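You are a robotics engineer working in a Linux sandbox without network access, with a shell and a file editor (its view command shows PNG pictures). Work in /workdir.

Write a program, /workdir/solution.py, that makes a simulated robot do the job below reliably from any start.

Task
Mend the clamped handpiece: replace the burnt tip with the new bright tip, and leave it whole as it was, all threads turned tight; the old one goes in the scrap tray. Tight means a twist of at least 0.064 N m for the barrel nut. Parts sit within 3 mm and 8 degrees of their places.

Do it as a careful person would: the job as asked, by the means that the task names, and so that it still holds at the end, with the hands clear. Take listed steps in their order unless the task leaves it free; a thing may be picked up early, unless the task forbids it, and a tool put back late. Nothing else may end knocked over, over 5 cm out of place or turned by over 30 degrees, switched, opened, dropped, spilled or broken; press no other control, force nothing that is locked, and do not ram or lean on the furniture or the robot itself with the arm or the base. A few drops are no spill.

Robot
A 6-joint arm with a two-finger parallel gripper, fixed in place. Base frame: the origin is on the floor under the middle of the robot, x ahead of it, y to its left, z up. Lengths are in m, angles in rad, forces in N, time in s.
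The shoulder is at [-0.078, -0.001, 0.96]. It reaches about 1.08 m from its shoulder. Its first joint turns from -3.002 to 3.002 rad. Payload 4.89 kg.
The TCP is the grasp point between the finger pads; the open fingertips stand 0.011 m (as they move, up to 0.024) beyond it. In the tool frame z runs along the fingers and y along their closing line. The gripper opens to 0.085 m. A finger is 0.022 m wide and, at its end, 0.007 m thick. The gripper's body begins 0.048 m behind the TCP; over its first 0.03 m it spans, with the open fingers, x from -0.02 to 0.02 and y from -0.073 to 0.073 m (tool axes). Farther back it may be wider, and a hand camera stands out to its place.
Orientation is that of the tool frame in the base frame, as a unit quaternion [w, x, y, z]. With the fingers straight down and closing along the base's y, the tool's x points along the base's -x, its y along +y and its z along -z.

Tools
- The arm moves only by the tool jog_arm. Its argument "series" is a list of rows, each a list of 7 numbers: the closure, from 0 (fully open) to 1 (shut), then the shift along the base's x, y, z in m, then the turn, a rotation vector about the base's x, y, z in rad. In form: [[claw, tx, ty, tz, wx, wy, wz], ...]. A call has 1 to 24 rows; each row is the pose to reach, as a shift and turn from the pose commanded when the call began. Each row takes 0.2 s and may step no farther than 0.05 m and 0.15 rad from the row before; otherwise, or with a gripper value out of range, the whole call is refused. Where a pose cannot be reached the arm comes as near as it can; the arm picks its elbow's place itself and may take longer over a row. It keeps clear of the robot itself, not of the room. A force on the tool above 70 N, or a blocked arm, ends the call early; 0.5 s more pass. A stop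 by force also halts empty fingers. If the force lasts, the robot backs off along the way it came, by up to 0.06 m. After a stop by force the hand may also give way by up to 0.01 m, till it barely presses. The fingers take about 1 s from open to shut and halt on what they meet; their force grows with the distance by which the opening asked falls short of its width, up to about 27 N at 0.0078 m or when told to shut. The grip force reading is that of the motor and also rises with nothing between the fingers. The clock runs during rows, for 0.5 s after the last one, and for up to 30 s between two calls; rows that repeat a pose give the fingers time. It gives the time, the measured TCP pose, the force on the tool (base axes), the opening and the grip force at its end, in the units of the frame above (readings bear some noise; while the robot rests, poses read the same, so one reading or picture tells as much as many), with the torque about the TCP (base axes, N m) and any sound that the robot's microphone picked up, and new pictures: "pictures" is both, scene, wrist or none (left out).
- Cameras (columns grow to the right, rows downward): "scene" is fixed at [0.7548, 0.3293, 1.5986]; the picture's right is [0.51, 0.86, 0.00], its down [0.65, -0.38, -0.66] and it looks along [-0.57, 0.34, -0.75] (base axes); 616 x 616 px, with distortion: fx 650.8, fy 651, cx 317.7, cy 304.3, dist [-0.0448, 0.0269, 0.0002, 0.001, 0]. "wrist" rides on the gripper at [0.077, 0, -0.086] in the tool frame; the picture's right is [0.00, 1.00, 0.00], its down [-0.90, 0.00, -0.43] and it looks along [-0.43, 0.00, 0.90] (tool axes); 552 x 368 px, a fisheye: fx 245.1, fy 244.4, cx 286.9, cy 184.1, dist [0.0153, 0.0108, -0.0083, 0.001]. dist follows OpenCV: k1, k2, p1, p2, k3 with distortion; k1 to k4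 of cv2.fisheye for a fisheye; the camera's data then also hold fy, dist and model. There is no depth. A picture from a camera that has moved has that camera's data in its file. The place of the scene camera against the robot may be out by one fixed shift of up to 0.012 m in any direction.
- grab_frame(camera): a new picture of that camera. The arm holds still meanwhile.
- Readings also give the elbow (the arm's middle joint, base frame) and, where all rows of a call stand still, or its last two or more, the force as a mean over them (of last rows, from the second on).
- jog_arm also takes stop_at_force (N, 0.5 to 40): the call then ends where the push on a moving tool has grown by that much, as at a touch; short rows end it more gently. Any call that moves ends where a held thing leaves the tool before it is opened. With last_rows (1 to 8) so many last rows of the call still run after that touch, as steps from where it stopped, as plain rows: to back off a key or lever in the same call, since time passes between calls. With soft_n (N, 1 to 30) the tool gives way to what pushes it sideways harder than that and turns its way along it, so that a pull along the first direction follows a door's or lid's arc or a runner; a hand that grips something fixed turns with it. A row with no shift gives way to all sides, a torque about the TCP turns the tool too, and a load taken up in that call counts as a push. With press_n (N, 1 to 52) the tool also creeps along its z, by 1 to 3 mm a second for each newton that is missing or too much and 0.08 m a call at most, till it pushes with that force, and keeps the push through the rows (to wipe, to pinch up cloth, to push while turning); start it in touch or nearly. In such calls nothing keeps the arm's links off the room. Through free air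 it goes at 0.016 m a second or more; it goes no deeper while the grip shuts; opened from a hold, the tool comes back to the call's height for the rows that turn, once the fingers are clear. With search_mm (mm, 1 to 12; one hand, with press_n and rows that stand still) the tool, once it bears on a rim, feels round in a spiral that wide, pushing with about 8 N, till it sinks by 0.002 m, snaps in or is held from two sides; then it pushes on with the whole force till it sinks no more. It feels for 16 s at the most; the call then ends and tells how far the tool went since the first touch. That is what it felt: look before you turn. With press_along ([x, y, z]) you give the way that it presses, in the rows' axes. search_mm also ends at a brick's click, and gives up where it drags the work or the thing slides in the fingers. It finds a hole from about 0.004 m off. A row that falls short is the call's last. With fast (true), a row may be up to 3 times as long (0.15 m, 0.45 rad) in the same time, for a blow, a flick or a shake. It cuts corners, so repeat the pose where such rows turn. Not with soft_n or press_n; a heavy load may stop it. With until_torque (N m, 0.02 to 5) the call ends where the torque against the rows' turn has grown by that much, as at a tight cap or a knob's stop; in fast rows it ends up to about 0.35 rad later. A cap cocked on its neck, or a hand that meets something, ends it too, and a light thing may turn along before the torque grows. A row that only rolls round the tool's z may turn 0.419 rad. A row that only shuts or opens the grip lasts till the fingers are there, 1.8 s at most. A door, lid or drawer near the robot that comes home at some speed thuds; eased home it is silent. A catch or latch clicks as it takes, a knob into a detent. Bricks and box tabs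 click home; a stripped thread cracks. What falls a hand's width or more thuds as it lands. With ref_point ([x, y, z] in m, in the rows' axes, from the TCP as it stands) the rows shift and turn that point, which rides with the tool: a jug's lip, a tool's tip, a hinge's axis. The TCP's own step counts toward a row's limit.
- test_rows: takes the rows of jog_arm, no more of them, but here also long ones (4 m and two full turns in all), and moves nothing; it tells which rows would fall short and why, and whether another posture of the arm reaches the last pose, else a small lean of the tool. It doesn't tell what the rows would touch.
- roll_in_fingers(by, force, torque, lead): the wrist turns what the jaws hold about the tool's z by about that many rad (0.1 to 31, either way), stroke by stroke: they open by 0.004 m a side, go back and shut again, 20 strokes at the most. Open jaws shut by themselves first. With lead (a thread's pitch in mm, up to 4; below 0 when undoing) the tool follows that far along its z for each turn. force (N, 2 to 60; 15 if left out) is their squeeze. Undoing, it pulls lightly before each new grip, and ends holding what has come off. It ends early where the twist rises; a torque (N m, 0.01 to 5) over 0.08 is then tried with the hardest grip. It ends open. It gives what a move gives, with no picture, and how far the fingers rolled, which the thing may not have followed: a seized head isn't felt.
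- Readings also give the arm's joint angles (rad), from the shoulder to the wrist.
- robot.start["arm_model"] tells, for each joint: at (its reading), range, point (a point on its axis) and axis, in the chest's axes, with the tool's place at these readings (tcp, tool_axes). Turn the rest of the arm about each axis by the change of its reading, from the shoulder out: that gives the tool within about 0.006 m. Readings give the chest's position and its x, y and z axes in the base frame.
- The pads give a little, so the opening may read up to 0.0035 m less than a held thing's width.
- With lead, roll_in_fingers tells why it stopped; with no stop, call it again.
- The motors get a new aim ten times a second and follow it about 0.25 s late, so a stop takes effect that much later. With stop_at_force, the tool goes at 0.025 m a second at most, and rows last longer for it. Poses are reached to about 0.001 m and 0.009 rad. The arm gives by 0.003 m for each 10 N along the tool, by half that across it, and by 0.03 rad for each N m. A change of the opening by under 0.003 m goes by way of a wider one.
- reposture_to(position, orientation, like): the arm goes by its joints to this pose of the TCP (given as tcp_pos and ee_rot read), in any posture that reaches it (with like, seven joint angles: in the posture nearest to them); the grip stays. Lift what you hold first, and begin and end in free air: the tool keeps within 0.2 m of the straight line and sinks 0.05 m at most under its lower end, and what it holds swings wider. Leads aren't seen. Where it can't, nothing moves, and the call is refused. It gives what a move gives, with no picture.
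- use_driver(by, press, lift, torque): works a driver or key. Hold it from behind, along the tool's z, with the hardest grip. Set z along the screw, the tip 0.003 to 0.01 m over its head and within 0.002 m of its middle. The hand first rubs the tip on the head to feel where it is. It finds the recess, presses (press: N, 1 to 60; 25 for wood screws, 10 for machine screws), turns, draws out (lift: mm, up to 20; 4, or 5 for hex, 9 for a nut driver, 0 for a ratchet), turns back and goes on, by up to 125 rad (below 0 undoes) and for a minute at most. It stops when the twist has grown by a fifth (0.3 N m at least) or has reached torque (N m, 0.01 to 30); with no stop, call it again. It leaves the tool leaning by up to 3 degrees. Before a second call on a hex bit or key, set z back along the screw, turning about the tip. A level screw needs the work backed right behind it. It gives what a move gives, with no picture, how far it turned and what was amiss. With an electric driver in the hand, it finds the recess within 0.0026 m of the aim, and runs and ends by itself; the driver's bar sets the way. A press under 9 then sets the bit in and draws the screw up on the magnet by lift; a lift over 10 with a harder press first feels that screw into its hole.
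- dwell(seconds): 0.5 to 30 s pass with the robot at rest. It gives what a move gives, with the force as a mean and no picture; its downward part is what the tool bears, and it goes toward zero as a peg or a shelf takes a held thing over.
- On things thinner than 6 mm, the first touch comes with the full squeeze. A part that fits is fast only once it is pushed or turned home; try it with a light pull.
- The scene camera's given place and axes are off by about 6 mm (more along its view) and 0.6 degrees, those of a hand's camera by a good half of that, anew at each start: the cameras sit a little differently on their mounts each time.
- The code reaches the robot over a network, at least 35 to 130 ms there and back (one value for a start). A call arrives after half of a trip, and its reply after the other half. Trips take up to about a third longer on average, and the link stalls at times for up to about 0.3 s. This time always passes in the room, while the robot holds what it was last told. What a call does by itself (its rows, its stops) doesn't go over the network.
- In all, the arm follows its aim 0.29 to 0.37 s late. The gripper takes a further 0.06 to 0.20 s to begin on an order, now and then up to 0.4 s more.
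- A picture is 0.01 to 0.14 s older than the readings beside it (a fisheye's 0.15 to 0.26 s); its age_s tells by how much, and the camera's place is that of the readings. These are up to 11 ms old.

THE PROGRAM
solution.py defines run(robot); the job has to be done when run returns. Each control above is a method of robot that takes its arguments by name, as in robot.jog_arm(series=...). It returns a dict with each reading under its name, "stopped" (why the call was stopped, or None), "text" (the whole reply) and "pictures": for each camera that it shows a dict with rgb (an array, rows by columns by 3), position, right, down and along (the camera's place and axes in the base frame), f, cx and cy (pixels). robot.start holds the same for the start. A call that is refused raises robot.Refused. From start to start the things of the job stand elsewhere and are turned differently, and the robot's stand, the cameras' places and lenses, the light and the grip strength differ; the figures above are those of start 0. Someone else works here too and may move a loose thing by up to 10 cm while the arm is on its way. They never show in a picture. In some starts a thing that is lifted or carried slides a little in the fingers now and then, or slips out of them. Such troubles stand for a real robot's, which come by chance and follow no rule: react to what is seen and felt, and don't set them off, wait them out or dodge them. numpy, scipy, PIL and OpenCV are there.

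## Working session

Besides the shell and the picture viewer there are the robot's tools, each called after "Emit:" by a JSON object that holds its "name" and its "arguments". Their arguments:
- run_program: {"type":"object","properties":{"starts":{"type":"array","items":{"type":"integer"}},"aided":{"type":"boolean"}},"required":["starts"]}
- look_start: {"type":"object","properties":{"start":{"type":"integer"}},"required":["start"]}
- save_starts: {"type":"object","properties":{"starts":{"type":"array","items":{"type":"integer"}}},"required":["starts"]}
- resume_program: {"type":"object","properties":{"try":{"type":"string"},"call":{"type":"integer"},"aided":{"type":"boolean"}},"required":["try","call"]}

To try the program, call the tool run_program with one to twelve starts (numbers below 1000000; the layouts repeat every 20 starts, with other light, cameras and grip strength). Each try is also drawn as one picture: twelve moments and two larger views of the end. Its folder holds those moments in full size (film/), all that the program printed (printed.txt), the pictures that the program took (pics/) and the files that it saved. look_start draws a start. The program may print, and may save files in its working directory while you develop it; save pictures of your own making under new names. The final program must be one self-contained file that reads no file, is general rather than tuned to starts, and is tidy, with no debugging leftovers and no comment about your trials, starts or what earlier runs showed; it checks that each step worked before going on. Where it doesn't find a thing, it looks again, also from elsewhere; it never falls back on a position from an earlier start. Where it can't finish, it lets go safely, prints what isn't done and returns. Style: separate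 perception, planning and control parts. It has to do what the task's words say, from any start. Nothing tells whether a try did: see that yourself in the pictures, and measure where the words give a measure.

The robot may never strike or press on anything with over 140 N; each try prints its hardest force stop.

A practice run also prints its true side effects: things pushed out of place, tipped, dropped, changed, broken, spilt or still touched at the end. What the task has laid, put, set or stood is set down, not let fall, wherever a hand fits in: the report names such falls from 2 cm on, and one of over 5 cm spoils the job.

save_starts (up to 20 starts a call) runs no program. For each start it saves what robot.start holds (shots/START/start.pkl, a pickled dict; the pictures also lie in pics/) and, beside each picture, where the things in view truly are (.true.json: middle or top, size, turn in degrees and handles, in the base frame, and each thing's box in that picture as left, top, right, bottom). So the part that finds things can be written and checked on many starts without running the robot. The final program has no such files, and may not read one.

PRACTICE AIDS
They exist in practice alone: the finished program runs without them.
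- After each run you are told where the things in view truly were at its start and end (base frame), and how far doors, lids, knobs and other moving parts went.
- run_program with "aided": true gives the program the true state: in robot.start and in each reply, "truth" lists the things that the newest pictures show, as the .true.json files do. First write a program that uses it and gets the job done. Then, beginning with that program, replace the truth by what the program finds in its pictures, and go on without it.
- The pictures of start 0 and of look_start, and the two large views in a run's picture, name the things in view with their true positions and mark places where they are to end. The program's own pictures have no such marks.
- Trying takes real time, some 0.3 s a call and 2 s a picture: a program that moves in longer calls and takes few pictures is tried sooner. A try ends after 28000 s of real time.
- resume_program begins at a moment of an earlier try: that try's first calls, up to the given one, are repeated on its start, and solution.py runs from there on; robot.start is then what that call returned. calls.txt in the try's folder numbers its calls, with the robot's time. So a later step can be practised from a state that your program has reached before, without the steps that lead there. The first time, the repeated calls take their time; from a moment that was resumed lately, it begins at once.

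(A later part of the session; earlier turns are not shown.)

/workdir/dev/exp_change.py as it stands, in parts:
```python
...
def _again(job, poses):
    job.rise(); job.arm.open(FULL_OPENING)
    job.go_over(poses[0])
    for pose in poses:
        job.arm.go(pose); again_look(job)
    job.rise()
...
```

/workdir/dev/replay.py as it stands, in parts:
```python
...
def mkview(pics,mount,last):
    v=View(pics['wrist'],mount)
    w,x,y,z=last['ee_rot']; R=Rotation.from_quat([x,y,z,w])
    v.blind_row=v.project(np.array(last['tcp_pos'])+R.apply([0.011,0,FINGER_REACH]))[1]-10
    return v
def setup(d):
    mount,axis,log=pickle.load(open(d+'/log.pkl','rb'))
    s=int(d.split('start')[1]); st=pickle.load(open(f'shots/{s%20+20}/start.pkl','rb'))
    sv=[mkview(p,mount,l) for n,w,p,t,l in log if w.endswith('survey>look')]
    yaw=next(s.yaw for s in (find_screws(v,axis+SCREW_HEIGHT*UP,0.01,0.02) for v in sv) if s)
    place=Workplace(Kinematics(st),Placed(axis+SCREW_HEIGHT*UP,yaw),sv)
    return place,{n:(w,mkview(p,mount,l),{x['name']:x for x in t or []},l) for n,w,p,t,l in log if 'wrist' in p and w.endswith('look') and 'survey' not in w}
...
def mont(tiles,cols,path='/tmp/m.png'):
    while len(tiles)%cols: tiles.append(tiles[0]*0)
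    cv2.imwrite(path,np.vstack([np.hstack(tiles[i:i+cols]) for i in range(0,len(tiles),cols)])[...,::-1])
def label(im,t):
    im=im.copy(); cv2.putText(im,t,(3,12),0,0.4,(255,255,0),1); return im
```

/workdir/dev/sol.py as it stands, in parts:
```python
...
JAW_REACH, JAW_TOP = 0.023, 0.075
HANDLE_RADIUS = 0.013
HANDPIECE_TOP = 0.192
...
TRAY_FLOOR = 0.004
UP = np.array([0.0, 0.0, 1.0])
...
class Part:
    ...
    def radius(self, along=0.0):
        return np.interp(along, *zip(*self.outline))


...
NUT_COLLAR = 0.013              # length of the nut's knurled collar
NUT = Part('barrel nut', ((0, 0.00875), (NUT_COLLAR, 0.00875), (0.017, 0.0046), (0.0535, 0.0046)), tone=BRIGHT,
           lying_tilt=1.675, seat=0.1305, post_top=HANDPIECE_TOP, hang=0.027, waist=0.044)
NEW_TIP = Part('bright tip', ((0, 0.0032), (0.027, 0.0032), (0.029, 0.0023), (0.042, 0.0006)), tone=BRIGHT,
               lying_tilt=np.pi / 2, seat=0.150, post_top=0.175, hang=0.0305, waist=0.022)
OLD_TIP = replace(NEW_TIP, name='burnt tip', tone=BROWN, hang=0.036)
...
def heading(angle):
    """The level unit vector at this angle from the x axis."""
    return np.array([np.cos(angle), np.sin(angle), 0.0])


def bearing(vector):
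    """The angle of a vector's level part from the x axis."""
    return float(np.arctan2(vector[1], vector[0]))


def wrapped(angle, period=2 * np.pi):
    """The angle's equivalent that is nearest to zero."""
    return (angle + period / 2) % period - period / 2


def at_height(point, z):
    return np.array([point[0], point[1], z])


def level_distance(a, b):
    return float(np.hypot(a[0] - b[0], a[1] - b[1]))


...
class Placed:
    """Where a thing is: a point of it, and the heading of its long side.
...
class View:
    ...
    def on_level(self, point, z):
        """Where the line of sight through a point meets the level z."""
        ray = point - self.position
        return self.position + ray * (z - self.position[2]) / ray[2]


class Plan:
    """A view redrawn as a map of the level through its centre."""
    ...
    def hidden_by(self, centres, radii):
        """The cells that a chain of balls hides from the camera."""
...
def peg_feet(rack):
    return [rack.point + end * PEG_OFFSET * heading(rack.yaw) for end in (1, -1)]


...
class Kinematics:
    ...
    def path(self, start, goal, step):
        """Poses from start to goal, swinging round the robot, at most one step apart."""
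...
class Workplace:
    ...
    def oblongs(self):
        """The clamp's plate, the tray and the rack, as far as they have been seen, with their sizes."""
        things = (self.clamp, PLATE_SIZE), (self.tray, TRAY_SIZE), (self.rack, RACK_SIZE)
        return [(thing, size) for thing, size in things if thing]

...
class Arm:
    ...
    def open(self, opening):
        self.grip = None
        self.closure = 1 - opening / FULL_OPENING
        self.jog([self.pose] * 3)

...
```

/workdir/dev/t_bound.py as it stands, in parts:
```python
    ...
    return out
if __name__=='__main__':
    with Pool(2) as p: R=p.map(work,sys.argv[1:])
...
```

Emit:
{"name": "run_program", "arguments": {"starts": [20,21,22,23,24,25,26,27,28,29,30,31], "aided": true}}

```text
start 20: the program ran to its end; ended at 409 s after 145 calls; force stops 0; side effects: it old was dropped, not set down; picture: runs/037_start20/film.png
truly, at the start (base frame, m): bright tip middle [0.438, 0.602, 0.79], turned 58.0 degrees; barrel nut middle [0.41, 0.679, 0.913], turned 45.0 degrees; burnt tip middle [0.41, 0.679, 0.931], turned 45.0 degrees; scrap top [0.538, 0.646, 0.764], turned 114.0 degrees
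truly, at the end (base frame, m): bright tip middle [0.318, 0.684, 0.763], turned 47.0 degrees; barrel nut middle [0.298, 0.662, 0.787], turned -18.0 degrees; burnt tip middle [0.467, 0.683, 0.781], turned -1.0 degrees; scrap top [0.538, 0.646, 0.764], turned 114.0 degrees; charger plug middle [0.286, 0.774, 0.802], turned -135.0 degrees; tip rack middle [0.426, 0.584, 0.77], turned 58.0 degrees; scrap tray middle [0.538, 0.646, 0.769], turned 114.0 degrees; dead board middle [0.396, 0.849, 0.761], turned -129.0 degrees; donor board middle [0.445, 0.898, 0.761], turned -132.0 degrees; charger cord middle [0.304, 0.945, 0.78]; phone cell middle [0.53, 0.969, 0.763], turned -139.0 degrees
INJECT burnt tip moving [0.06  0.004 0.277] after call 89
INJECT bright tip moving [ 0.023 -0.067  0.276] after call 127

start 21: the program ran to its end; ended at 381 s after 134 calls; force stops 0; side effects: it old was dropped, not set down; picture: runs/037_start21/film.png
truly, at the start (base frame, m): bright tip middle [0.53, 0.111, 0.79], turned 7.0 degrees; barrel nut middle [0.57, 0.19, 0.913], turned 0.0 degrees; scrap top [0.615, 0.064, 0.764], turned 133.0 degrees
truly, at the end (base frame, m): bright tip middle [0.534, 0.13, 0.781], turned -67.0 degrees; barrel nut middle [0.669, 0.157, 0.787], turned 84.0 degrees; burnt tip middle [0.577, 0.13, 0.763], turned -12.0 degrees; scrap top [0.615, 0.064, 0.764], turned 133.0 degrees; charger plug middle [0.55, 0.345, 0.802], turned 180.0 degrees; tip rack middle [0.508, 0.109, 0.77], turned 7.0 degrees; scrap tray middle [0.615, 0.064, 0.769], turned 133.0 degrees; dead board middle [0.68, 0.32, 0.761], turned -174.0 degrees; donor board middle [0.75, 0.32, 0.761], turned -177.0 degrees; charger cord middle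 [0.683, 0.453, 0.78]; white usb-a plug middle [0.788, 0.4, 0.764], turned 153.0 degrees; phone cell middle [0.86, 0.31, 0.763], turned 176.0 degrees
INJECT barrel nut moving [ 0.105 -0.035  0.278] after call 40
INJECT burnt tip moving [ 0.019 -0.048  0.277] after call 77
INJECT bright tip moving [-0.037 -0.061  0.278] after call 116

start 22: the program ran to its end; ended at 405 s after 140 calls; force stops 0; side effects: none; picture: runs/037_start22/film.png
truly, at the start (base frame, m): bright tip middle [0.734, 0.037, 0.79], turned 0.0 degrees; barrel nut middle [0.72, 0.19, 0.913], turned 0.0 degrees; burnt tip middle [0.72, 0.19, 0.931], turned 0.0 degrees; scrap top [0.804, 0.176, 0.764], turned -100.0 degrees; charger plug middle [0.7, 0.345, 0.802], turned 180.0 degrees
truly, at the end (base frame, m): bright tip middle [0.721, 0.105, 0.763], turned 16.0 degrees; barrel nut middle [0.837, 0.067, 0.787], turned 104.0 degrees; burnt tip middle [0.72, 0.068, 0.763], turned 129.0 degrees; scrap top [0.804, 0.176, 0.764], turned -100.0 degrees; charger plug middle [0.7, 0.345, 0.802], turned 180.0 degrees; scrap tray middle [0.804, 0.176, 0.769], turned -100.0 degrees; tip rack middle [0.711, 0.037, 0.77], turned 0.0 degrees; dead board middle [0.83, 0.32, 0.761], turned -174.0 degrees; donor board middle [0.9, 0.32, 0.761], turned -177.0 degrees; charger cord middle [0.833, 0.453, 0.78]; phone cell middle [1.01, 0.31, 0.763], turned 176.0 degrees
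INJECT burnt tip moving [ 0.065 -0.02   0.277] after call 85
INJECT bright tip moving [-0.022 -0.065  0.276] after call 121

start 23: the program ran to its end; ended at 352 s after 110 calls; force stops 0; side effects: it old was dropped, not set down; picture: runs/037_start23/film.png
truly, at the start (base frame, m): bright tip middle [0.551, -0.496, 0.79], turned -52.0 degrees; barrel nut middle [0.608, -0.339, 0.913], turned -45.0 degrees; burnt tip middle [0.608, -0.339, 0.931], turned -45.0 degrees; scrap top [0.612, -0.424, 0.764], turned 120.0 degrees
truly, at the end (base frame, m): bright tip middle [0.552, -0.496, 0.79], turned -66.0 degrees; barrel nut middle [0.513, -0.388, 0.787], turned 10.0 degrees; burnt tip middle [0.651, -0.446, 0.781], turned -63.0 degrees; scrap top [0.612, -0.424, 0.764], turned 120.0 degrees; tip rack middle [0.538, -0.479, 0.77], turned -52.0 degrees; scrap tray middle [0.612, -0.424, 0.769], turned 120.0 degrees; dead board middle [0.778, -0.325, 0.761], turned 141.0 degrees; charger plug middle [0.704, -0.216, 0.802], turned 135.0 degrees; donor board middle [0.827, -0.375, 0.761], turned 138.0 degrees; phone cell middle [0.898, -0.46, 0.763], turned 131.0 degrees; phone cell middle [0.951, -0.506, 0.763], turned 131.0 degrees; charger cord middle [0.875, -0.233, 0.78]
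INJECT barrel nut moving [-0.129 -0.066  0.277] after call 39
INJECT burnt tip moving [ 0.058 -0.148  0.278] after call 76
exp stopped Slipped('the bright tip slipped out of the fingers')

start 24: the program ran to its end; ended at 387 s after 121 calls; force stops 0; side effects: it nut on the floor; it old was dropped, not set down; picture: runs/037_start24/film.png
truly, at the start (base frame, m): bright tip middle [0.26, -0.606, 0.79], turned -77.0 degrees; barrel nut middle [0.39, -0.57, 0.913], turned -90.0 degrees; burnt tip middle [0.39, -0.57, 0.931], turned -90.0 degrees; scrap top [0.385, -0.649, 0.764], turned 108.0 degrees; charger plug middle [0.545, -0.55, 0.802], turned 90.0 degrees; tip rack middle [0.255, -0.585, 0.77], turned -77.0 degrees; scrap tray middle [0.385, -0.649, 0.769], turned 108.0 degrees
truly, at the end (base frame, m): bright tip middle [0.292, -0.613, 0.826], turned -108.0 degrees; burnt tip middle [0.376, -0.646, 0.785], turned -109.0 degrees; scrap top [0.385, -0.649, 0.764], turned 108.0 degrees; tip rack middle [0.255, -0.585, 0.77], turned -77.0 degrees; scrap tray middle [0.385, -0.649, 0.769], turned 108.0 degrees; charger plug middle [0.545, -0.55, 0.802], turned 90.0 degrees; dead board middle [0.52, -0.68, 0.761], turned 96.0 degrees; donor board middle [0.52, -0.75, 0.761], turned 93.0 degrees
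INJECT barrel nut moving [-0.071  0.038  0.278] after call 37
INJECT burnt tip moving [-0.021 -0.115  0.277] after call 85
exp stopped Slipped('the bright tip slipped out of the fingers')

start 25: the program ran to its end; ended at 413 s after 149 calls; force stops 0; side effects: it old was dropped, not set down; picture: runs/037_start25/film.png
truly, at the start (base frame, m): bright tip middle [0.599, 0.087, 0.79], turned 7.0 degrees; barrel nut middle [0.62, 0.24, 0.913], turned 0.0 degrees; burnt tip middle [0.62, 0.24, 0.931], turned 0.0 degrees; scrap top [0.706, 0.201, 0.764], turned 127.0 degrees
truly, at the end (base frame, m): bright tip middle [0.614, 0.199, 0.781], turned 118.0 degrees; barrel nut middle [0.814, 0.266, 0.787], turned 88.0 degrees; burnt tip middle [0.68, 0.226, 0.763], turned 136.0 degrees; scrap top [0.706, 0.201, 0.764], turned 127.0 degrees; charger plug middle [0.6, 0.395, 0.802], turned 180.0 degrees; scrap tray middle [0.706, 0.201, 0.769], turned 127.0 degrees; tip rack middle [0.577, 0.085, 0.77], turned 7.0 degrees; dead board middle [0.73, 0.37, 0.761], turned -174.0 degrees; donor board middle [0.8, 0.37, 0.761], turned -177.0 degrees; charger cord middle [0.733, 0.503, 0.78]; phone cell middle [0.91, 0.36, 0.763], turned 176.0 degrees
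INJECT burnt tip moving [ 0.069 -0.052  0.279] after call 90
INJECT bright tip moving [-0.016 -0.098  0.275] after call 130

start 26: the program ran to its end; ended at 390 s after 127 calls; force stops 0; side effects: it old was dropped, not set down; picture: runs/037_start26/film.png
truly, at the start (base frame, m): bright tip middle [0.648, 0.181, 0.79], turned 33.0 degrees; barrel nut middle [0.57, 0.24, 0.913], turned 0.0 degrees; burnt tip middle [0.57, 0.24, 0.931], turned 0.0 degrees; scrap top [0.655, 0.278, 0.764], turned 18.0 degrees; tip rack middle [0.629, 0.169, 0.77], turned 33.0 degrees; scrap tray middle [0.655, 0.278, 0.769], turned 18.0 degrees; charger plug middle [0.55, 0.395, 0.802], turned 180.0 degrees
truly, at the end (base frame, m): bright tip middle [0.618, 0.192, 0.767], turned -162.0 degrees; barrel nut middle [0.552, 0.194, 0.787], turned 126.0 degrees; burnt tip middle [0.648, 0.3, 0.785], turned -58.0 degrees; scrap top [0.655, 0.278, 0.764], turned 18.0 degrees; charger plug middle [0.55, 0.395, 0.802], turned 180.0 degrees; tip rack middle [0.629, 0.17, 0.77], turned 33.0 degrees; scrap tray middle [0.655, 0.278, 0.769], turned 18.0 degrees; dead board middle [0.68, 0.37, 0.761], turned -174.0 degrees; donor board middle [0.75, 0.37, 0.761], turned -177.0 degrees; charger cord middle [0.683, 0.503, 0.78]; white usb-a plug middle [0.788, 0.45, 0.764], turned 153.0 degrees; phone cell middle [0.86, 0.36, 0.763], turned 176.0 degrees
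INJECT barrel nut moving [-0.033 -0.091  0.277] after call 37
INJECT burnt tip moving [0.102 0.078 0.278] after call 71
INJECT bright tip moving [ 0.08  -0.082  0.277] after call 108

start 27: the program ran to its end; ended at 390 s after 138 calls; force stops 0; side effects: it old was dropped, not set down; picture: runs/037_start27/film.png
truly, at the start (base frame, m): bright tip middle [0.399, 0.536, 0.79], turned 53.0 degrees; barrel nut middle [0.269, 0.608, 0.913], turned 45.0 degrees; burnt tip middle [0.269, 0.608, 0.931], turned 45.0 degrees; scrap top [0.344, 0.658, 0.764], turned 9.0 degrees
truly, at the end (base frame, m): bright tip middle [0.303, 0.587, 0.781], turned 144.0 degrees; barrel nut middle [0.276, 0.534, 0.787], turned 122.0 degrees; burnt tip middle [0.342, 0.682, 0.785], turned -13.0 degrees; scrap top [0.344, 0.658, 0.764], turned 9.0 degrees; charger plug middle [0.145, 0.704, 0.802], turned -135.0 degrees; scrap tray middle [0.344, 0.658, 0.769], turned 9.0 degrees; tip rack middle [0.386, 0.519, 0.77], turned 53.0 degrees; dead board middle [0.254, 0.778, 0.761], turned -129.0 degrees; donor board middle [0.304, 0.827, 0.761], turned -132.0 degrees; charger cord middle [0.162, 0.875, 0.78]; phone cell middle [0.389, 0.898, 0.763], turned -139.0 degrees
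INJECT barrel nut moving [ 0.011 -0.087  0.278] after call 42
INJECT burnt tip moving [0.086 0.084 0.275] after call 79
INJECT bright tip moving [ 0.069 -0.037  0.277] after call 119

start 28: the program ran to its end; ended at 396 s after 142 calls; force stops 0; side effects: it old was dropped, not set down; picture: runs/037_start28/film.png
truly, at the start (base frame, m): bright tip middle [0.592, 0.084, 0.79], turned -11.0 degrees; barrel nut middle [0.62, 0.24, 0.913], turned 0.0 degrees; burnt tip middle [0.62, 0.24, 0.931], turned 0.0 degrees; scrap top [0.697, 0.146, 0.764], turned 147.0 degrees
truly, at the end (base frame, m): bright tip middle [0.546, 0.13, 0.781], turned -107.0 degrees; barrel nut middle [0.789, 0.242, 0.787], turned 89.0 degrees; burnt tip middle [0.667, 0.192, 0.763], turned -29.0 degrees; scrap top [0.697, 0.146, 0.764], turned 147.0 degrees; charger plug middle [0.6, 0.395, 0.802], turned 180.0 degrees; scrap tray middle [0.697, 0.146, 0.769], turned 147.0 degrees; tip rack middle [0.57, 0.088, 0.77], turned -11.0 degrees; dead board middle [0.73, 0.37, 0.761], turned -174.0 degrees; donor board middle [0.8, 0.37, 0.761], turned -177.0 degrees; charger cord middle [0.733, 0.503, 0.78]; phone cell middle [0.91, 0.36, 0.763], turned 176.0 degrees
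INJECT burnt tip moving [ 0.053 -0.052  0.277] after call 86
INJECT bright tip moving [-0.074 -0.111  0.277] after call 123

start 29: the program ran to its end; ended at 411 s after 142 calls; force stops 0; side effects: it old was dropped, not set down; picture: runs/037_start29/film.png
truly, at the start (base frame, m): bright tip middle [0.684, 0.106, 0.79], turned 20.0 degrees; barrel nut middle [0.72, 0.19, 0.913], turned 0.0 degrees; scrap top [0.76, 0.117, 0.764], turned 4.0 degrees
truly, at the end (base frame, m): bright tip middle [0.664, 0.204, 0.763], turned -62.0 degrees; barrel nut middle [0.874, 0.132, 0.787], turned 83.0 degrees; burnt tip middle [0.758, 0.125, 0.767], turned -106.0 degrees; scrap top [0.76, 0.117, 0.764], turned 4.0 degrees; charger plug middle [0.7, 0.345, 0.802], turned 180.0 degrees; scrap tray middle [0.76, 0.117, 0.769], turned 4.0 degrees; tip rack middle [0.663, 0.099, 0.77], turned 21.0 degrees; dead board middle [0.83, 0.32, 0.761], turned -174.0 degrees; donor board middle [0.9, 0.32, 0.761], turned -177.0 degrees; charger cord middle [0.833, 0.453, 0.78]; white usb-a plug middle [0.938, 0.4, 0.764], turned 153.0 degrees; phone cell middle [1.01, 0.31, 0.763], turned 176.0 degrees
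INJECT burnt tip moving [ 0.065 -0.081  0.279] after call 87
INJECT bright tip moving [-0.056 -0.065  0.278] after call 124

start 30: the program ran to its end; ended at 397 s after 140 calls; force stops 0; side effects: it old was dropped, not set down; picture: runs/037_start30/film.png
truly, at the start (base frame, m): bright tip middle [0.78, 0.127, 0.79], turned 1.0 degrees; barrel nut middle [0.72, 0.19, 0.913], turned 0.0 degrees; burnt tip middle [0.72, 0.19, 0.931], turned 0.0 degrees; scrap top [0.763, 0.046, 0.764], turned -85.0 degrees
truly, at the end (base frame, m): bright tip middle [0.705, 0.106, 0.763], turned 4.0 degrees; barrel nut middle [0.65, 0.095, 0.787], turned 53.0 degrees; scrap top [0.763, 0.046, 0.764], turned -85.0 degrees; charger plug middle [0.7, 0.345, 0.802], turned 180.0 degrees; tip rack middle [0.758, 0.127, 0.77], turned 2.0 degrees; scrap tray middle [0.763, 0.046, 0.769], turned -85.0 degrees; dead board middle [0.83, 0.32, 0.761], turned -174.0 degrees; donor board middle [0.9, 0.32, 0.761], turned -177.0 degrees; charger cord middle [0.833, 0.454, 0.78]; phone cell middle [1.01, 0.31, 0.763], turned 176.0 degrees
INJECT burnt tip moving [ 0.026 -0.073  0.277] after call 86
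INJECT bright tip moving [ 0.017 -0.043  0.278] after call 122

start 31: the program ran to its end; ended at 428 s after 152 calls; force stops 0; side effects: it old was dropped, not set down; picture: runs/037_start31/film.png
truly, at the start (base frame, m): bright tip middle [0.539, 0.019, 0.79], turned 31.0 degrees; barrel nut middle [0.57, 0.14, 0.913], turned 0.0 degrees; burnt tip middle [0.57, 0.14, 0.931], turned 0.0 degrees; scrap top [0.653, 0.184, 0.764], turned -31.0 degrees
truly, at the end (base frame, m): bright tip middle [0.516, 0.066, 0.781], turned -36.0 degrees; barrel nut middle [0.656, 0.058, 0.787], turned 65.0 degrees; burnt tip middle [0.613, 0.166, 0.799], turned -9.0 degrees; scrap top [0.653, 0.184, 0.764], turned -31.0 degrees; charger plug middle [0.55, 0.295, 0.802], turned 180.0 degrees; scrap tray middle [0.653, 0.184, 0.769], turned -31.0 degrees; tip rack middle [0.519, 0.007, 0.77], turned 31.0 degrees; dead board middle [0.68, 0.27, 0.761], turned -174.0 degrees; donor board middle [0.75, 0.27, 0.761], turned -177.0 degrees; charger cord middle [0.683, 0.404, 0.78]; phone cell middle [0.86, 0.26, 0.763], turned 176.0 degrees
INJECT burnt tip moving [0.047 0.029 0.277] after call 94
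INJECT bright tip moving [-0.08  -0.11   0.275] after call 133
```

```bash
cd /workdir; for s in 23 24; do echo == $s; tail -13 runs/037_start$s/trace.txt | cut -c1-330; done
```

```text
== 23
98 pick_up>take_up>open  t331.8 p[0.5738, -0.4433, 1.038] F[-0.12, -0.05, 0.03] w0.0284 j7 -1.709 g0.1 
99 pick_up>take_up>hover_at>go_over  t332.9 p[0.5522, -0.4966, 1.0388] F[-0.2, -0.8, -0.1] w0.0284 j7 -1.782 g0.0 
100 pick_up>take_up>hover_at  t334.4 p[0.5526, -0.4939, 0.8998] F[0.7, -0.3, 0.4] w0.0284 j7 -1.78 g0.1 
101 pick_up>take_up>look  t335.6 p[0.5525, -0.4938, 0.8999] F[0.08, 0.14, 0.14] w0.0284 j7 -1.78 g0.0 
102 pick_up>take_up>look PIC [('bright tip', [0.551, -0.496, 0.79], -52.0, 0), ('barrel nut', [0.513, -0.388, 0.787], 10.0, 0), ('burnt tip', [0.651, -0.446, 0.781], -63.0, 0), ('scrap', [0.612, -0.424, 0.764], 120.0, None)]
103 pick_up>take_up>take_hold>open  t337.0 p[0.5525, -0.4938, 0.8999] F[-0.29, 0.1, -0.02] w0.0284 j7 -1.78 g0.1 
104 pick_up>take_up>take_hold>approach {'stop_at_force': 8} t341.9 p[0.5507, -0.4974, 0.799] F[0.9, 0.4, 1.0] w0.0284 j7 -1.784 g0.0 
105 pick_up>take_up>take_hold>approach>settle {'stop_at_force': 10} t342.9 p[0.5513, -0.496, 0.8001] F[0.1, -0.2, 1.0] w0.0284 j7 -1.78 g0.1 
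106 pick_up>take_up>take_hold>close>open  t344.8 p[0.5521, -0.4955, 0.8] F[0.07, -0.06, -0.07] w0.0064 j7 -1.778 g4.3 
107 pick_up>take_up>take_hold>close>ease>open  t346.1 p[0.5521, -0.4955, 0.8] F[0.32, -0.02, 0.12] w0.0102 j7 -1.778 g0.0 
108 pick_up>take_up>take_hold>close  t347.8 p[0.5521, -0.4955, 0.8] F[0.09, -0.12, -0.19] w0.0065 j7 -1.778 g34.7 
109 pick_up>take_up>withdraw  t350.1 p[0.5522, -0.4956, 0.8297] F[0.2, -0.2, 0.2] w0.0065 j7 -1.778 g35.3 
110 pick_up>take_up>withdraw  t351.5 p[0.5531, -0.4949, 0.9006] F[-0.4, 1.0, -0.2] w0.0032 j7 -1.777 g0.6 
== 24
109 pick_up>take_up>hover_at  t367.5 p[0.2613, -0.607, 0.8991] F[0.2, 0.3, -0.5] w0.028 j7 -1.463 g0.1 
110 pick_up>take_up>look  t368.6 p[0.2612, -0.6073, 0.8993] F[0.14, 0.07, 0.05] w0.028 j7 -1.463 g0.0 
111 pick_up>take_up>look PIC [('bright tip', [0.26, -0.606, 0.79], -77.0, 0), ('barrel nut', [0.256, -0.151, 0.007], 28.0, 96), ('burnt tip', [0.376, -0.646, 0.785], -109.0, 0), ('scrap', [0.385, -0.649, 0.764], 108.0, None)]
112 pick_up>take_up>take_hold>open  t370.1 p[0.2612, -0.6073, 0.8993] F[0.05, 0.22, -0.09] w0.028 j7 -1.463 g0.0 
113 pick_up>take_up>take_hold>approach {'stop_at_force': 8} t374.8 p[0.2604, -0.6052, 0.7995] F[-0.4, 0.3, 0.5] w0.028 j7 -1.464 g0.1 
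114 pick_up>take_up>take_hold>approach>settle {'stop_at_force': 10} t375.8 p[0.2598, -0.6062, 0.7995] F[0.7, -0.2, -0.7] w0.028 j7 -1.468 g0.0 
115 pick_up>take_up>take_hold>approach>settle {'stop_at_force': 10} t376.8 p[0.2606, -0.6061, 0.7997] F[0.0, -0.4, -0.3] w0.028 j7 -1.466 g0.2 
116 pick_up>take_up>take_hold>close>open  t378.8 p[0.2607, -0.6061, 0.7996] F[-0.14, -0.02, -0.16] w0.0064 j7 -1.466 g4.9 
117 pick_up>take_up>take_hold>close>ease>open  t380.1 p[0.2607, -0.6061, 0.7996] F[-0.04, -0.07, -0.17] w0.0102 j7 -1.466 g0.1 
118 pick_up>take_up>take_hold>close  t381.9 p[0.2607, -0.6061, 0.7996] F[0.12, 0.16, -0.06] w0.0065 j7 -1.466 g29.2 
119 pick_up>take_up>withdraw  t384.2 p[0.2607, -0.6066, 0.83] F[-0.9, -0.2, -0.4] w0.0062 j7 -1.466 g28.4 
120 pick_up>take_up>withdraw  t385.6 p[0.2599, -0.6078, 0.8989] F[-0.1, 0.1, 0.4] w0.0062 j7 -1.468 g28.9 
121 _let_fall>rise  t387.2 p[0.2599, -0.6068, 1.0393] F[-0.4, -0.1, 0.4] w0.0001 j7 -1.468 g9.4 heard: thud
```

```bash
cd /workdir; cat > dev/chg.py <<'E'
import sys; sys.path.insert(0,'dev')
from replay import *
PARTS={p.name:p for p in (NUT,NEW_TIP,OLD_TIP)}
def load(d):
    place,L=setup(d)
    mount,axis,log=pickle.load(open(d+'/log.pkl','rb'))
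    refs=[mkview(p,mount,l) for n,w,p,t,l in log if w.endswith('survey>look')][-5:]
    ag=[(v,T) for n,(w,v,T,l) in L.items() if 'again_look' in w]
    sets=[]
    for i,part in zip(range(0,len(ag),5),(NUT,OLD_TIP,NEW_TIP)):
        T={}
        for v,t in ag[i:i+5]: T.update(t)
        sets.append((part,[v for v,t in ag[i:i+5]],T))
    return place,refs,sets
def change(view,ref,centre,radius,cell=0.0008,slack=3):
    now,then=Plan(view,centre,radius,cell),Plan(ref,centre,radius,cell)
    a,b=(np.log(cv2.GaussianBlur(p.rgb,(0,0),0.0007/cell)+15) for p in (now,then))
    seen=now.seen&then.seen
    a-=np.median((a-b)[seen],axis=0) if seen.any() else 0
    k=np.ones((slack,slack))
    return now,np.maximum(a-cv2.dilate(b,k),cv2.erode(b,k)-a).max(-1)*seen
if __name__=='__main__':
    tiles=[]
    for d in sys.argv[1:]:
        place,refs,sets=load(d)
        part,views,T=sets[-1]
        for i in (0,1,2,4):
            plan,c=change(views[i],refs[i],place.axis+0.003*UP,0.125)
            im=np.uint8(np.clip(c*600,0,255))[...,None].repeat(3,-1)
            im=np.uint8(np.clip(im+0.35*plan.rgb*[1,1,0.3],0,255))
            tiles.append(label(im,f'{d[-2:]} {i} {np.linalg.norm(views[i].position-refs[i].position)*1000:.1f}'))
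    mont(tiles,4)
E
python dev/chg.py runs/037_start25 runs/037_start26 runs/037_start27 runs/037_start31
```

```text
(no output)
```

View /tmp/m.png

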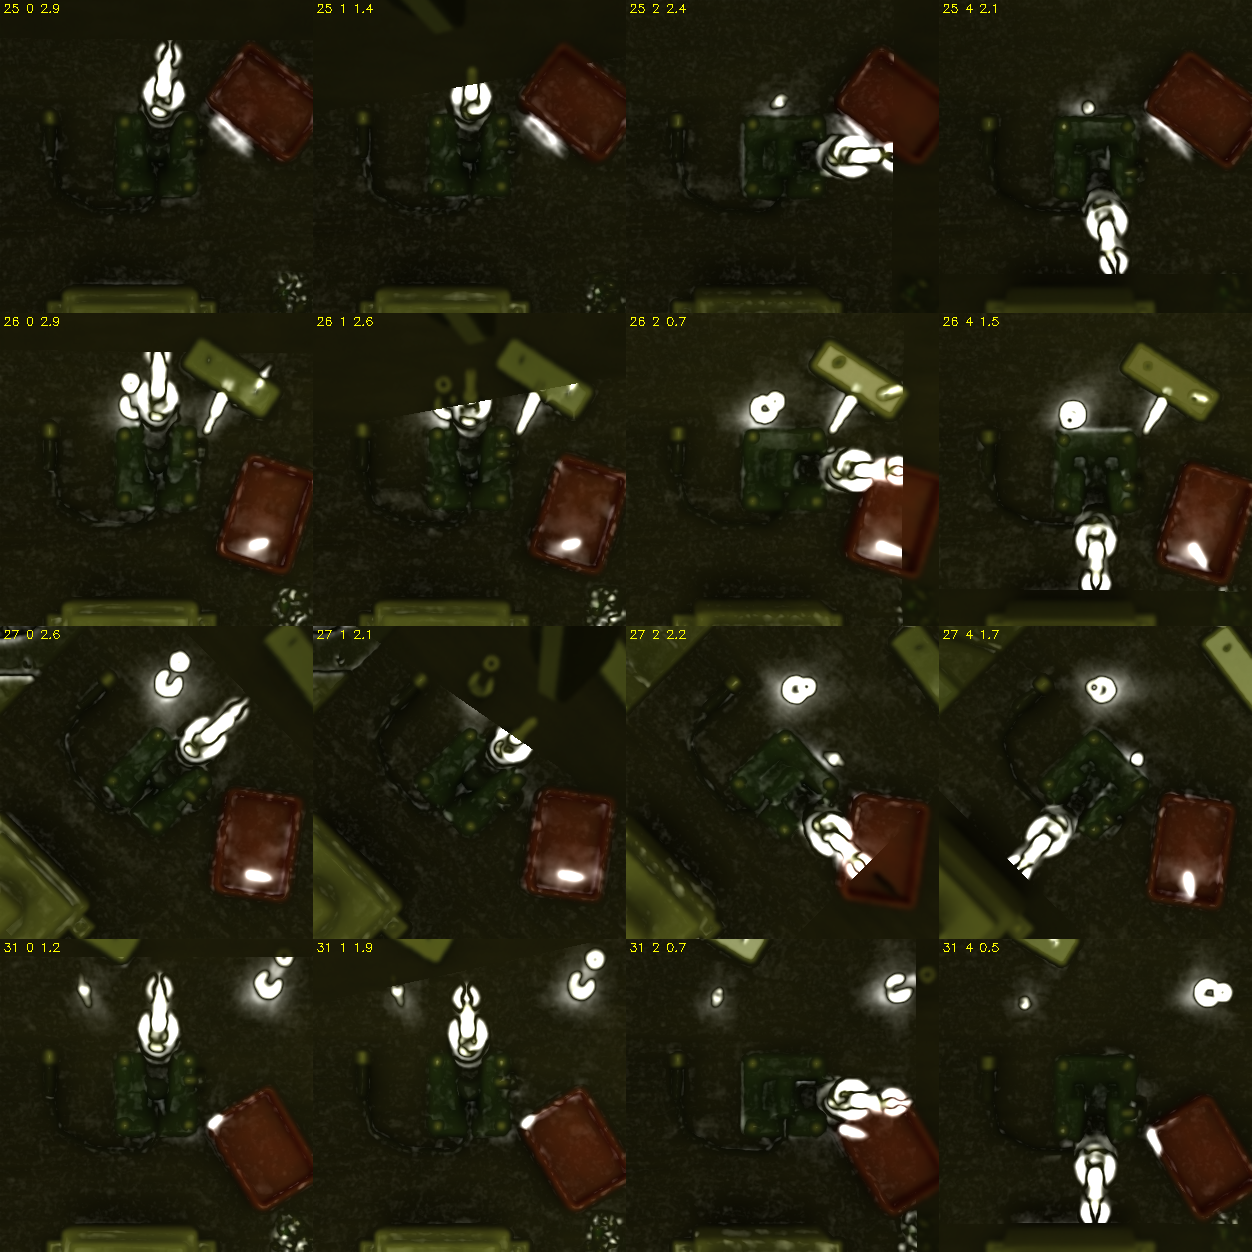

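```bash
cd /workdir; cat > dev/t_chg.py <<'E'
import sys; sys.path.insert(0,'dev')
from chg import *
from multiprocessing import Pool
import importlib
class Change:
    """How surely each cell of a plan shows a part that an earlier view from the same pose does not."""
    def __init__(self, view, earlier, centre, part):
        self.plan, before = (Plan(v, centre, 0.34, 0.001) for v in (view, earlier))
        self.seen = self.plan.seen & before.seen
        now, then = (np.log(cv2.GaussianBlur(plan.rgb, (0, 0), 0.7) + 15) for plan in (self.plan, before))
        near = self.seen & (self.plan.range < 0.16)
        now -= np.median((now - then)[near], axis=0)
        slack = np.ones((3, 3))
        excess = now - np.clip(now, cv2.erode(then, slack), cv2.dilate(then, slack))
        plausible = (now[..., 2] > np.median(now[near, 2])) == (part is not OLD_TIP)
        self.evidence = np.clip((np.abs(excess @ part.tone) - LO[part.name]) / WID[part.name], 0, 1) * plausible
LO={'burnt tip':0.25,'bright tip':0.1,'barrel nut':0.15}; WID={'burnt tip':0.3,'bright tip':0.25,'barrel nut':0.3}
def resting(part, middle, yaw, lying, floor):
    if not lying:
        return Placed(at_height(middle, floor(middle)))
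    placed = Placed(at_height(middle, floor(middle) + part.radius() - NUT_COLLAR * np.cos(part.lying_tilt)), yaw, part.lying_tilt)
    placed.point = placed.point + part.length / 3 * heading(yaw)
    return placed
def overlap_about(changes, point, part):
    cells = [(c.plan.view, c.plan.points[near], c.evidence[near]) for c in changes
             for near in [c.seen & (np.linalg.norm(c.plan.points[..., :2] - point[:2], axis=-1) < part.length * 0.9)]]
    along = np.linspace(part.radius() / 2, part.length - part.radius(part.length) / 2, 16)
    def overlap(placed):
        shared, either = 0.0, 30.0
        for view, points, evidence in cells:
            if not len(points): continue
            centres = placed.along(along)
            gain = (view.position[2] - points[0, 2]) / (view.position[2] - centres[:, 2])
            centres = view.position + gain[:, None] * (centres - view.position)
            inside = (gain * part.radius(along) - cdist(points, centres)).max(1)
            outline = np.clip(0.5 + inside / 0.002, 0, 1)
            shared += outline @ evidence
            either += outline.sum() + evidence.sum() - outline @ evidence
        return shared / either
    return overlap
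from scipy.spatial.distance import cdist
def find_fallen(changes, part, floor):
    guesses = []
    for c in changes:
        labels, count = ndimage.label(c.seen & (c.evidence > 0.5))
        areas = np.bincount(labels.ravel())[1:] * c.plan.cell ** 2
        ok = np.flatnonzero((areas > part.radius() ** 2) & (areas < 5 * part.length * part.radius()))
        for label in ok[np.argsort(-areas[ok])][:5] + 1:
            points = c.plan.points[labels == label]
            middle = points.mean(0)
            yaw = bearing(np.linalg.svd(points - middle, full_matrices=False)[2][0])
            overlap = overlap_about(changes, middle, part)
            foot = c.plan.view.on_level(middle, floor(middle) + part.length / 2.5)
            for lying, start in ((False, (*foot[:2], 0)), (True, (*middle[:2], yaw)), (True, (*middle[:2], yaw + np.pi))):
                guesses.append((overlap(resting(part, start, start[2], lying, floor)), lying, np.array(start), overlap))
    best = []
    for _, lying, start, overlap in sorted(guesses, key=lambda g: -g[0])[:6]:
        fit = minimize(lambda x: -overlap(resting(part, x, x[2], lying, floor)), start, method='Nelder-Mead',
                       options={'initial_simplex': start + np.vstack([np.zeros(3), np.diag([0.003, 0.003, 0.15])]), 'maxfev': 60})
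        best.append((-fit.fun, resting(part, fit.x, fit.x[2], lying, floor)))
    return max(best, key=lambda b: b[0], default=(0, None))
def work(d):
    place,refs,sets=load(d); out=[]
    peg=Placed(peg_feet(place.rack)[0])
    def floor(p):
        for thing,size in place.oblongs():
            o=at_height(p,thing.point[2])-thing.point
            if abs(o@heading(thing.yaw))<size[0]/2 and abs(o@heading(thing.yaw+np.pi/2))<size[1]/2:
                return place.bench+TRAY_FLOOR if thing is place.tray else thing.point[2]
        return place.bench
    known={}
    for part,views,T in sets:
      for q in (part,)+((NEW_TIP,) if part is OLD_TIP else (OLD_TIP,) if part is NUT else ()):
        t0=time.time()
        ch=[Change(v,r,place.axis+0.003*UP,q) for v,r in zip(views,refs)]
        for c in ch:
            h=np.linspace(0,HANDPIECE_TOP,50)
            c.seen&=~c.plan.hidden_by(Placed(place.axis).along(h),np.where(h<JAW_TOP,JAW_REACH,HANDLE_RADIUS))
            for k,pl in [*known.items(),(NEW_TIP,peg)]:
                if k is OLD_TIP and level_distance(pl.point,place.tray.point)<0.04: continue
                a=np.linspace(0,k.length,20); c.seen&=~c.plan.hidden_by(pl.along(a),k.radius(a)+0.003)
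        s,f=find_fallen(ch,q,floor)
        t=T.get(q.name) if q is part else None
        if q is part and f is not None and s>0.2: known[part]=f
        if t is None or t['centre'][2]>0.85: out.append((q.name,'absent' if q is not part else 'unseen',d[5:],round(s,2),f and np.round(f.point-place.axis,3))); continue
        e=f and (f.along(q.length/2)-t['centre'])*1000
        dy=f and f.tilt and round(np.degrees(wrapped(f.yaw-np.radians(t['yaw']-90))))
        out.append((q.name,f"tilt {t['tilt']:3d}",d[5:],f"z {t['foot_top_z'][0]:.3f} d {level_distance(t['centre'],place.axis):.3f}",round(s,2),f and round(f.tilt,1),e,dy,f'{time.time()-t0:.0f}s'))
    return out
if __name__=='__main__':
    with Pool(2) as p: R=p.map(work,sys.argv[1:])
    for o in sorted([o for r in R for o in r],key=lambda o:o[:2]): print(*o)
E
time python dev/t_chg.py runs/037_*
```

```text
barrel nut tilt   0 037_start20 z 0.760 d 0.113 0.34 0.0 [-1.9  0.4  0.2] 0.0 5s
barrel nut tilt   0 037_start21 z 0.760 d 0.104 0.51 0.0 [ 2.4 -1.1 -0.2] 0.0 5s
barrel nut tilt   0 037_start22 z 0.760 d 0.170 0.58 0.0 [ 3.1 -0.3  0.1] 0.0 4s
barrel nut tilt   0 037_start23 z 0.760 d 0.107 0.64 0.0 [-0.5 -1.9  0.1] 0.0 4s
barrel nut tilt   0 037_start25 z 0.760 d 0.196 0.37 0.0 [ 3.   0.7 -0.3] 0.0 6s
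barrel nut tilt   0 037_start26 z 0.760 d 0.050 0.66 0.0 [-0.   0.3 -0.7] 0.0 5s
barrel nut tilt   0 037_start27 z 0.760 d 0.075 0.61 0.0 [-0.2 -0.3 -0.2] 0.0 5s
barrel nut tilt   0 037_start28 z 0.760 d 0.169 0.43 0.0 [ 3.5  0.4 -0.5] 0.0 7s
barrel nut tilt   0 037_start29 z 0.760 d 0.164 0.42 0.0 [ 3.  -0.2  0.2] 0.0 6s
barrel nut tilt   0 037_start30 z 0.760 d 0.118 0.61 0.0 [-0.7 -1.6 -0.9] 0.0 5s
barrel nut tilt   0 037_start31 z 0.760 d 0.120 0.56 0.0 [ 1.8 -1.5 -1.7] 0.0 5s
barrel nut tilt  96 037_start24 z -0.008 d 0.440 0 None None None 1s
bright tip absent 037_start20 0.14 [-0.   0.2  0. ]
bright tip absent 037_start21 0.08 [0.1 0.1 0. ]
bright tip absent 037_start22 0.09 [0.1 0.1 0. ]
bright tip absent 037_start23 0.1 [ 0.2 -0.   0. ]
bright tip absent 037_start24 0.18 [0.  0.1 0. ]
bright tip absent 037_start25 0.11 [-0.2 -0.1  0. ]
bright tip absent 037_start26 0.07 [0.1 0.1 0. ]
bright tip absent 037_start27 0.11 [-0.   0.2  0. ]
bright tip absent 037_start28 0.1 [0.1 0.1 0. ]
bright tip absent 037_start29 0.09 [0.1 0.1 0. ]
bright tip absent 037_start30 0.06 [0.2 0.1 0. ]
bright tip absent 037_start31 0.08 [0.1 0.1 0. ]
bright tip tilt   0 037_start21 z 0.760 d 0.070 0.49 0.0 [-0.2  0.6  0.1] 0.0 5s
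bright tip tilt   0 037_start25 z 0.760 d 0.041 0.52 0.0 [-0.5 -0.2 -0. ] 0.0 3s
bright tip tilt   0 037_start27 z 0.760 d 0.041 0.54 0.0 [-0.2  0.4  0.1] 0.0 4s
bright tip tilt   0 037_start28 z 0.760 d 0.132 0.43 0.0 [-0.5  0.7 -0.3] 0.0 4s
bright tip tilt   0 037_start31 z 0.760 d 0.092 0.44 0.0 [-0.7  0.4 -1.4] 0.0 4s
bright tip tilt  89 037_start20 z 0.759 d 0.092 0.69 1.6 [-0.2 -0.4  0.6] -179 4s
bright tip tilt  89 037_start22 z 0.759 d 0.085 0.68 1.6 [-0.  -0.9  0.5] 180 3s
bright tip tilt  90 037_start29 z 0.759 d 0.058 0.69 1.6 [-0.5  0.2  0.6] 0 5s
bright tip tilt  90 037_start30 z 0.759 d 0.085 0.7 1.6 [ 0.2 -0.6 -0.4] 0 3s
bright tip tilt 110 037_start26 z 0.757 d 0.068 0.6 1.6 [ 1.8 -1.7 -4.2] 9 5s
burnt tip absent 037_start20 0 None
burnt tip absent 037_start21 0 None
burnt tip absent 037_start22 0 None
burnt tip absent 037_start23 0 None
burnt tip absent 037_start24 0 None
burnt tip absent 037_start25 0 None
burnt tip absent 037_start26 0 None
burnt tip absent 037_start27 0 None
burnt tip absent 037_start28 0 None
burnt tip absent 037_start29 0 None
burnt tip absent 037_start30 0 None
burnt tip absent 037_start31 0 None
burnt tip tilt   0 037_start20 z 0.760 d 0.057 0.67 0.0 [ 0.3 -0.3  0.4] 0.0 3s
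burnt tip tilt   0 037_start23 z 0.760 d 0.115 0.58 0.0 [0.2 0.4 0.3] 0.0 3s
burnt tip tilt   0 037_start24 z 0.764 d 0.077 0.1 0.0 [-0.2  0.6 -0.1] 0.0 3s
burnt tip tilt   0 037_start26 z 0.764 d 0.098 0.17 0.0 [-0.1  1.5 -0.4] 0.0 3s
burnt tip tilt   0 037_start27 z 0.764 d 0.104 0.19 0.0 [-0.7  2.5  0.1] 0.0 3s
burnt tip tilt   0 037_start30 z 0.760 d 0.049 0.47 0.0 [ 0.2  0.3 -0.6] 0.0 3s
burnt tip tilt   0 037_start31 z 0.778 d 0.051 0.34 0.0 [  1.1  -1.2 -15.4] 0.0 3s
burnt tip tilt  89 037_start21 z 0.759 d 0.060 0.64 1.6 [ 0.  -0.7  0.3] -180 3s
burnt tip tilt  89 037_start25 z 0.759 d 0.062 0.45 1.6 [ 0.5 -2.6  0.2] -177 3s
burnt tip tilt  89 037_start29 z 0.763 d 0.075 0.34 1.6 [-2.6  0.3  0.6] -177 4s
burnt tip tilt  90 037_start22 z 0.759 d 0.122 0.62 1.6 [-0.5 -0.6  0.5] 0 2s
burnt tip tilt  90 037_start28 z 0.759 d 0.067 0.65 1.6 [-0.5 -0.5 -0.1] 180 4s
real	1m52.814s
user	3m3.822s
sys	0m24.431s
```

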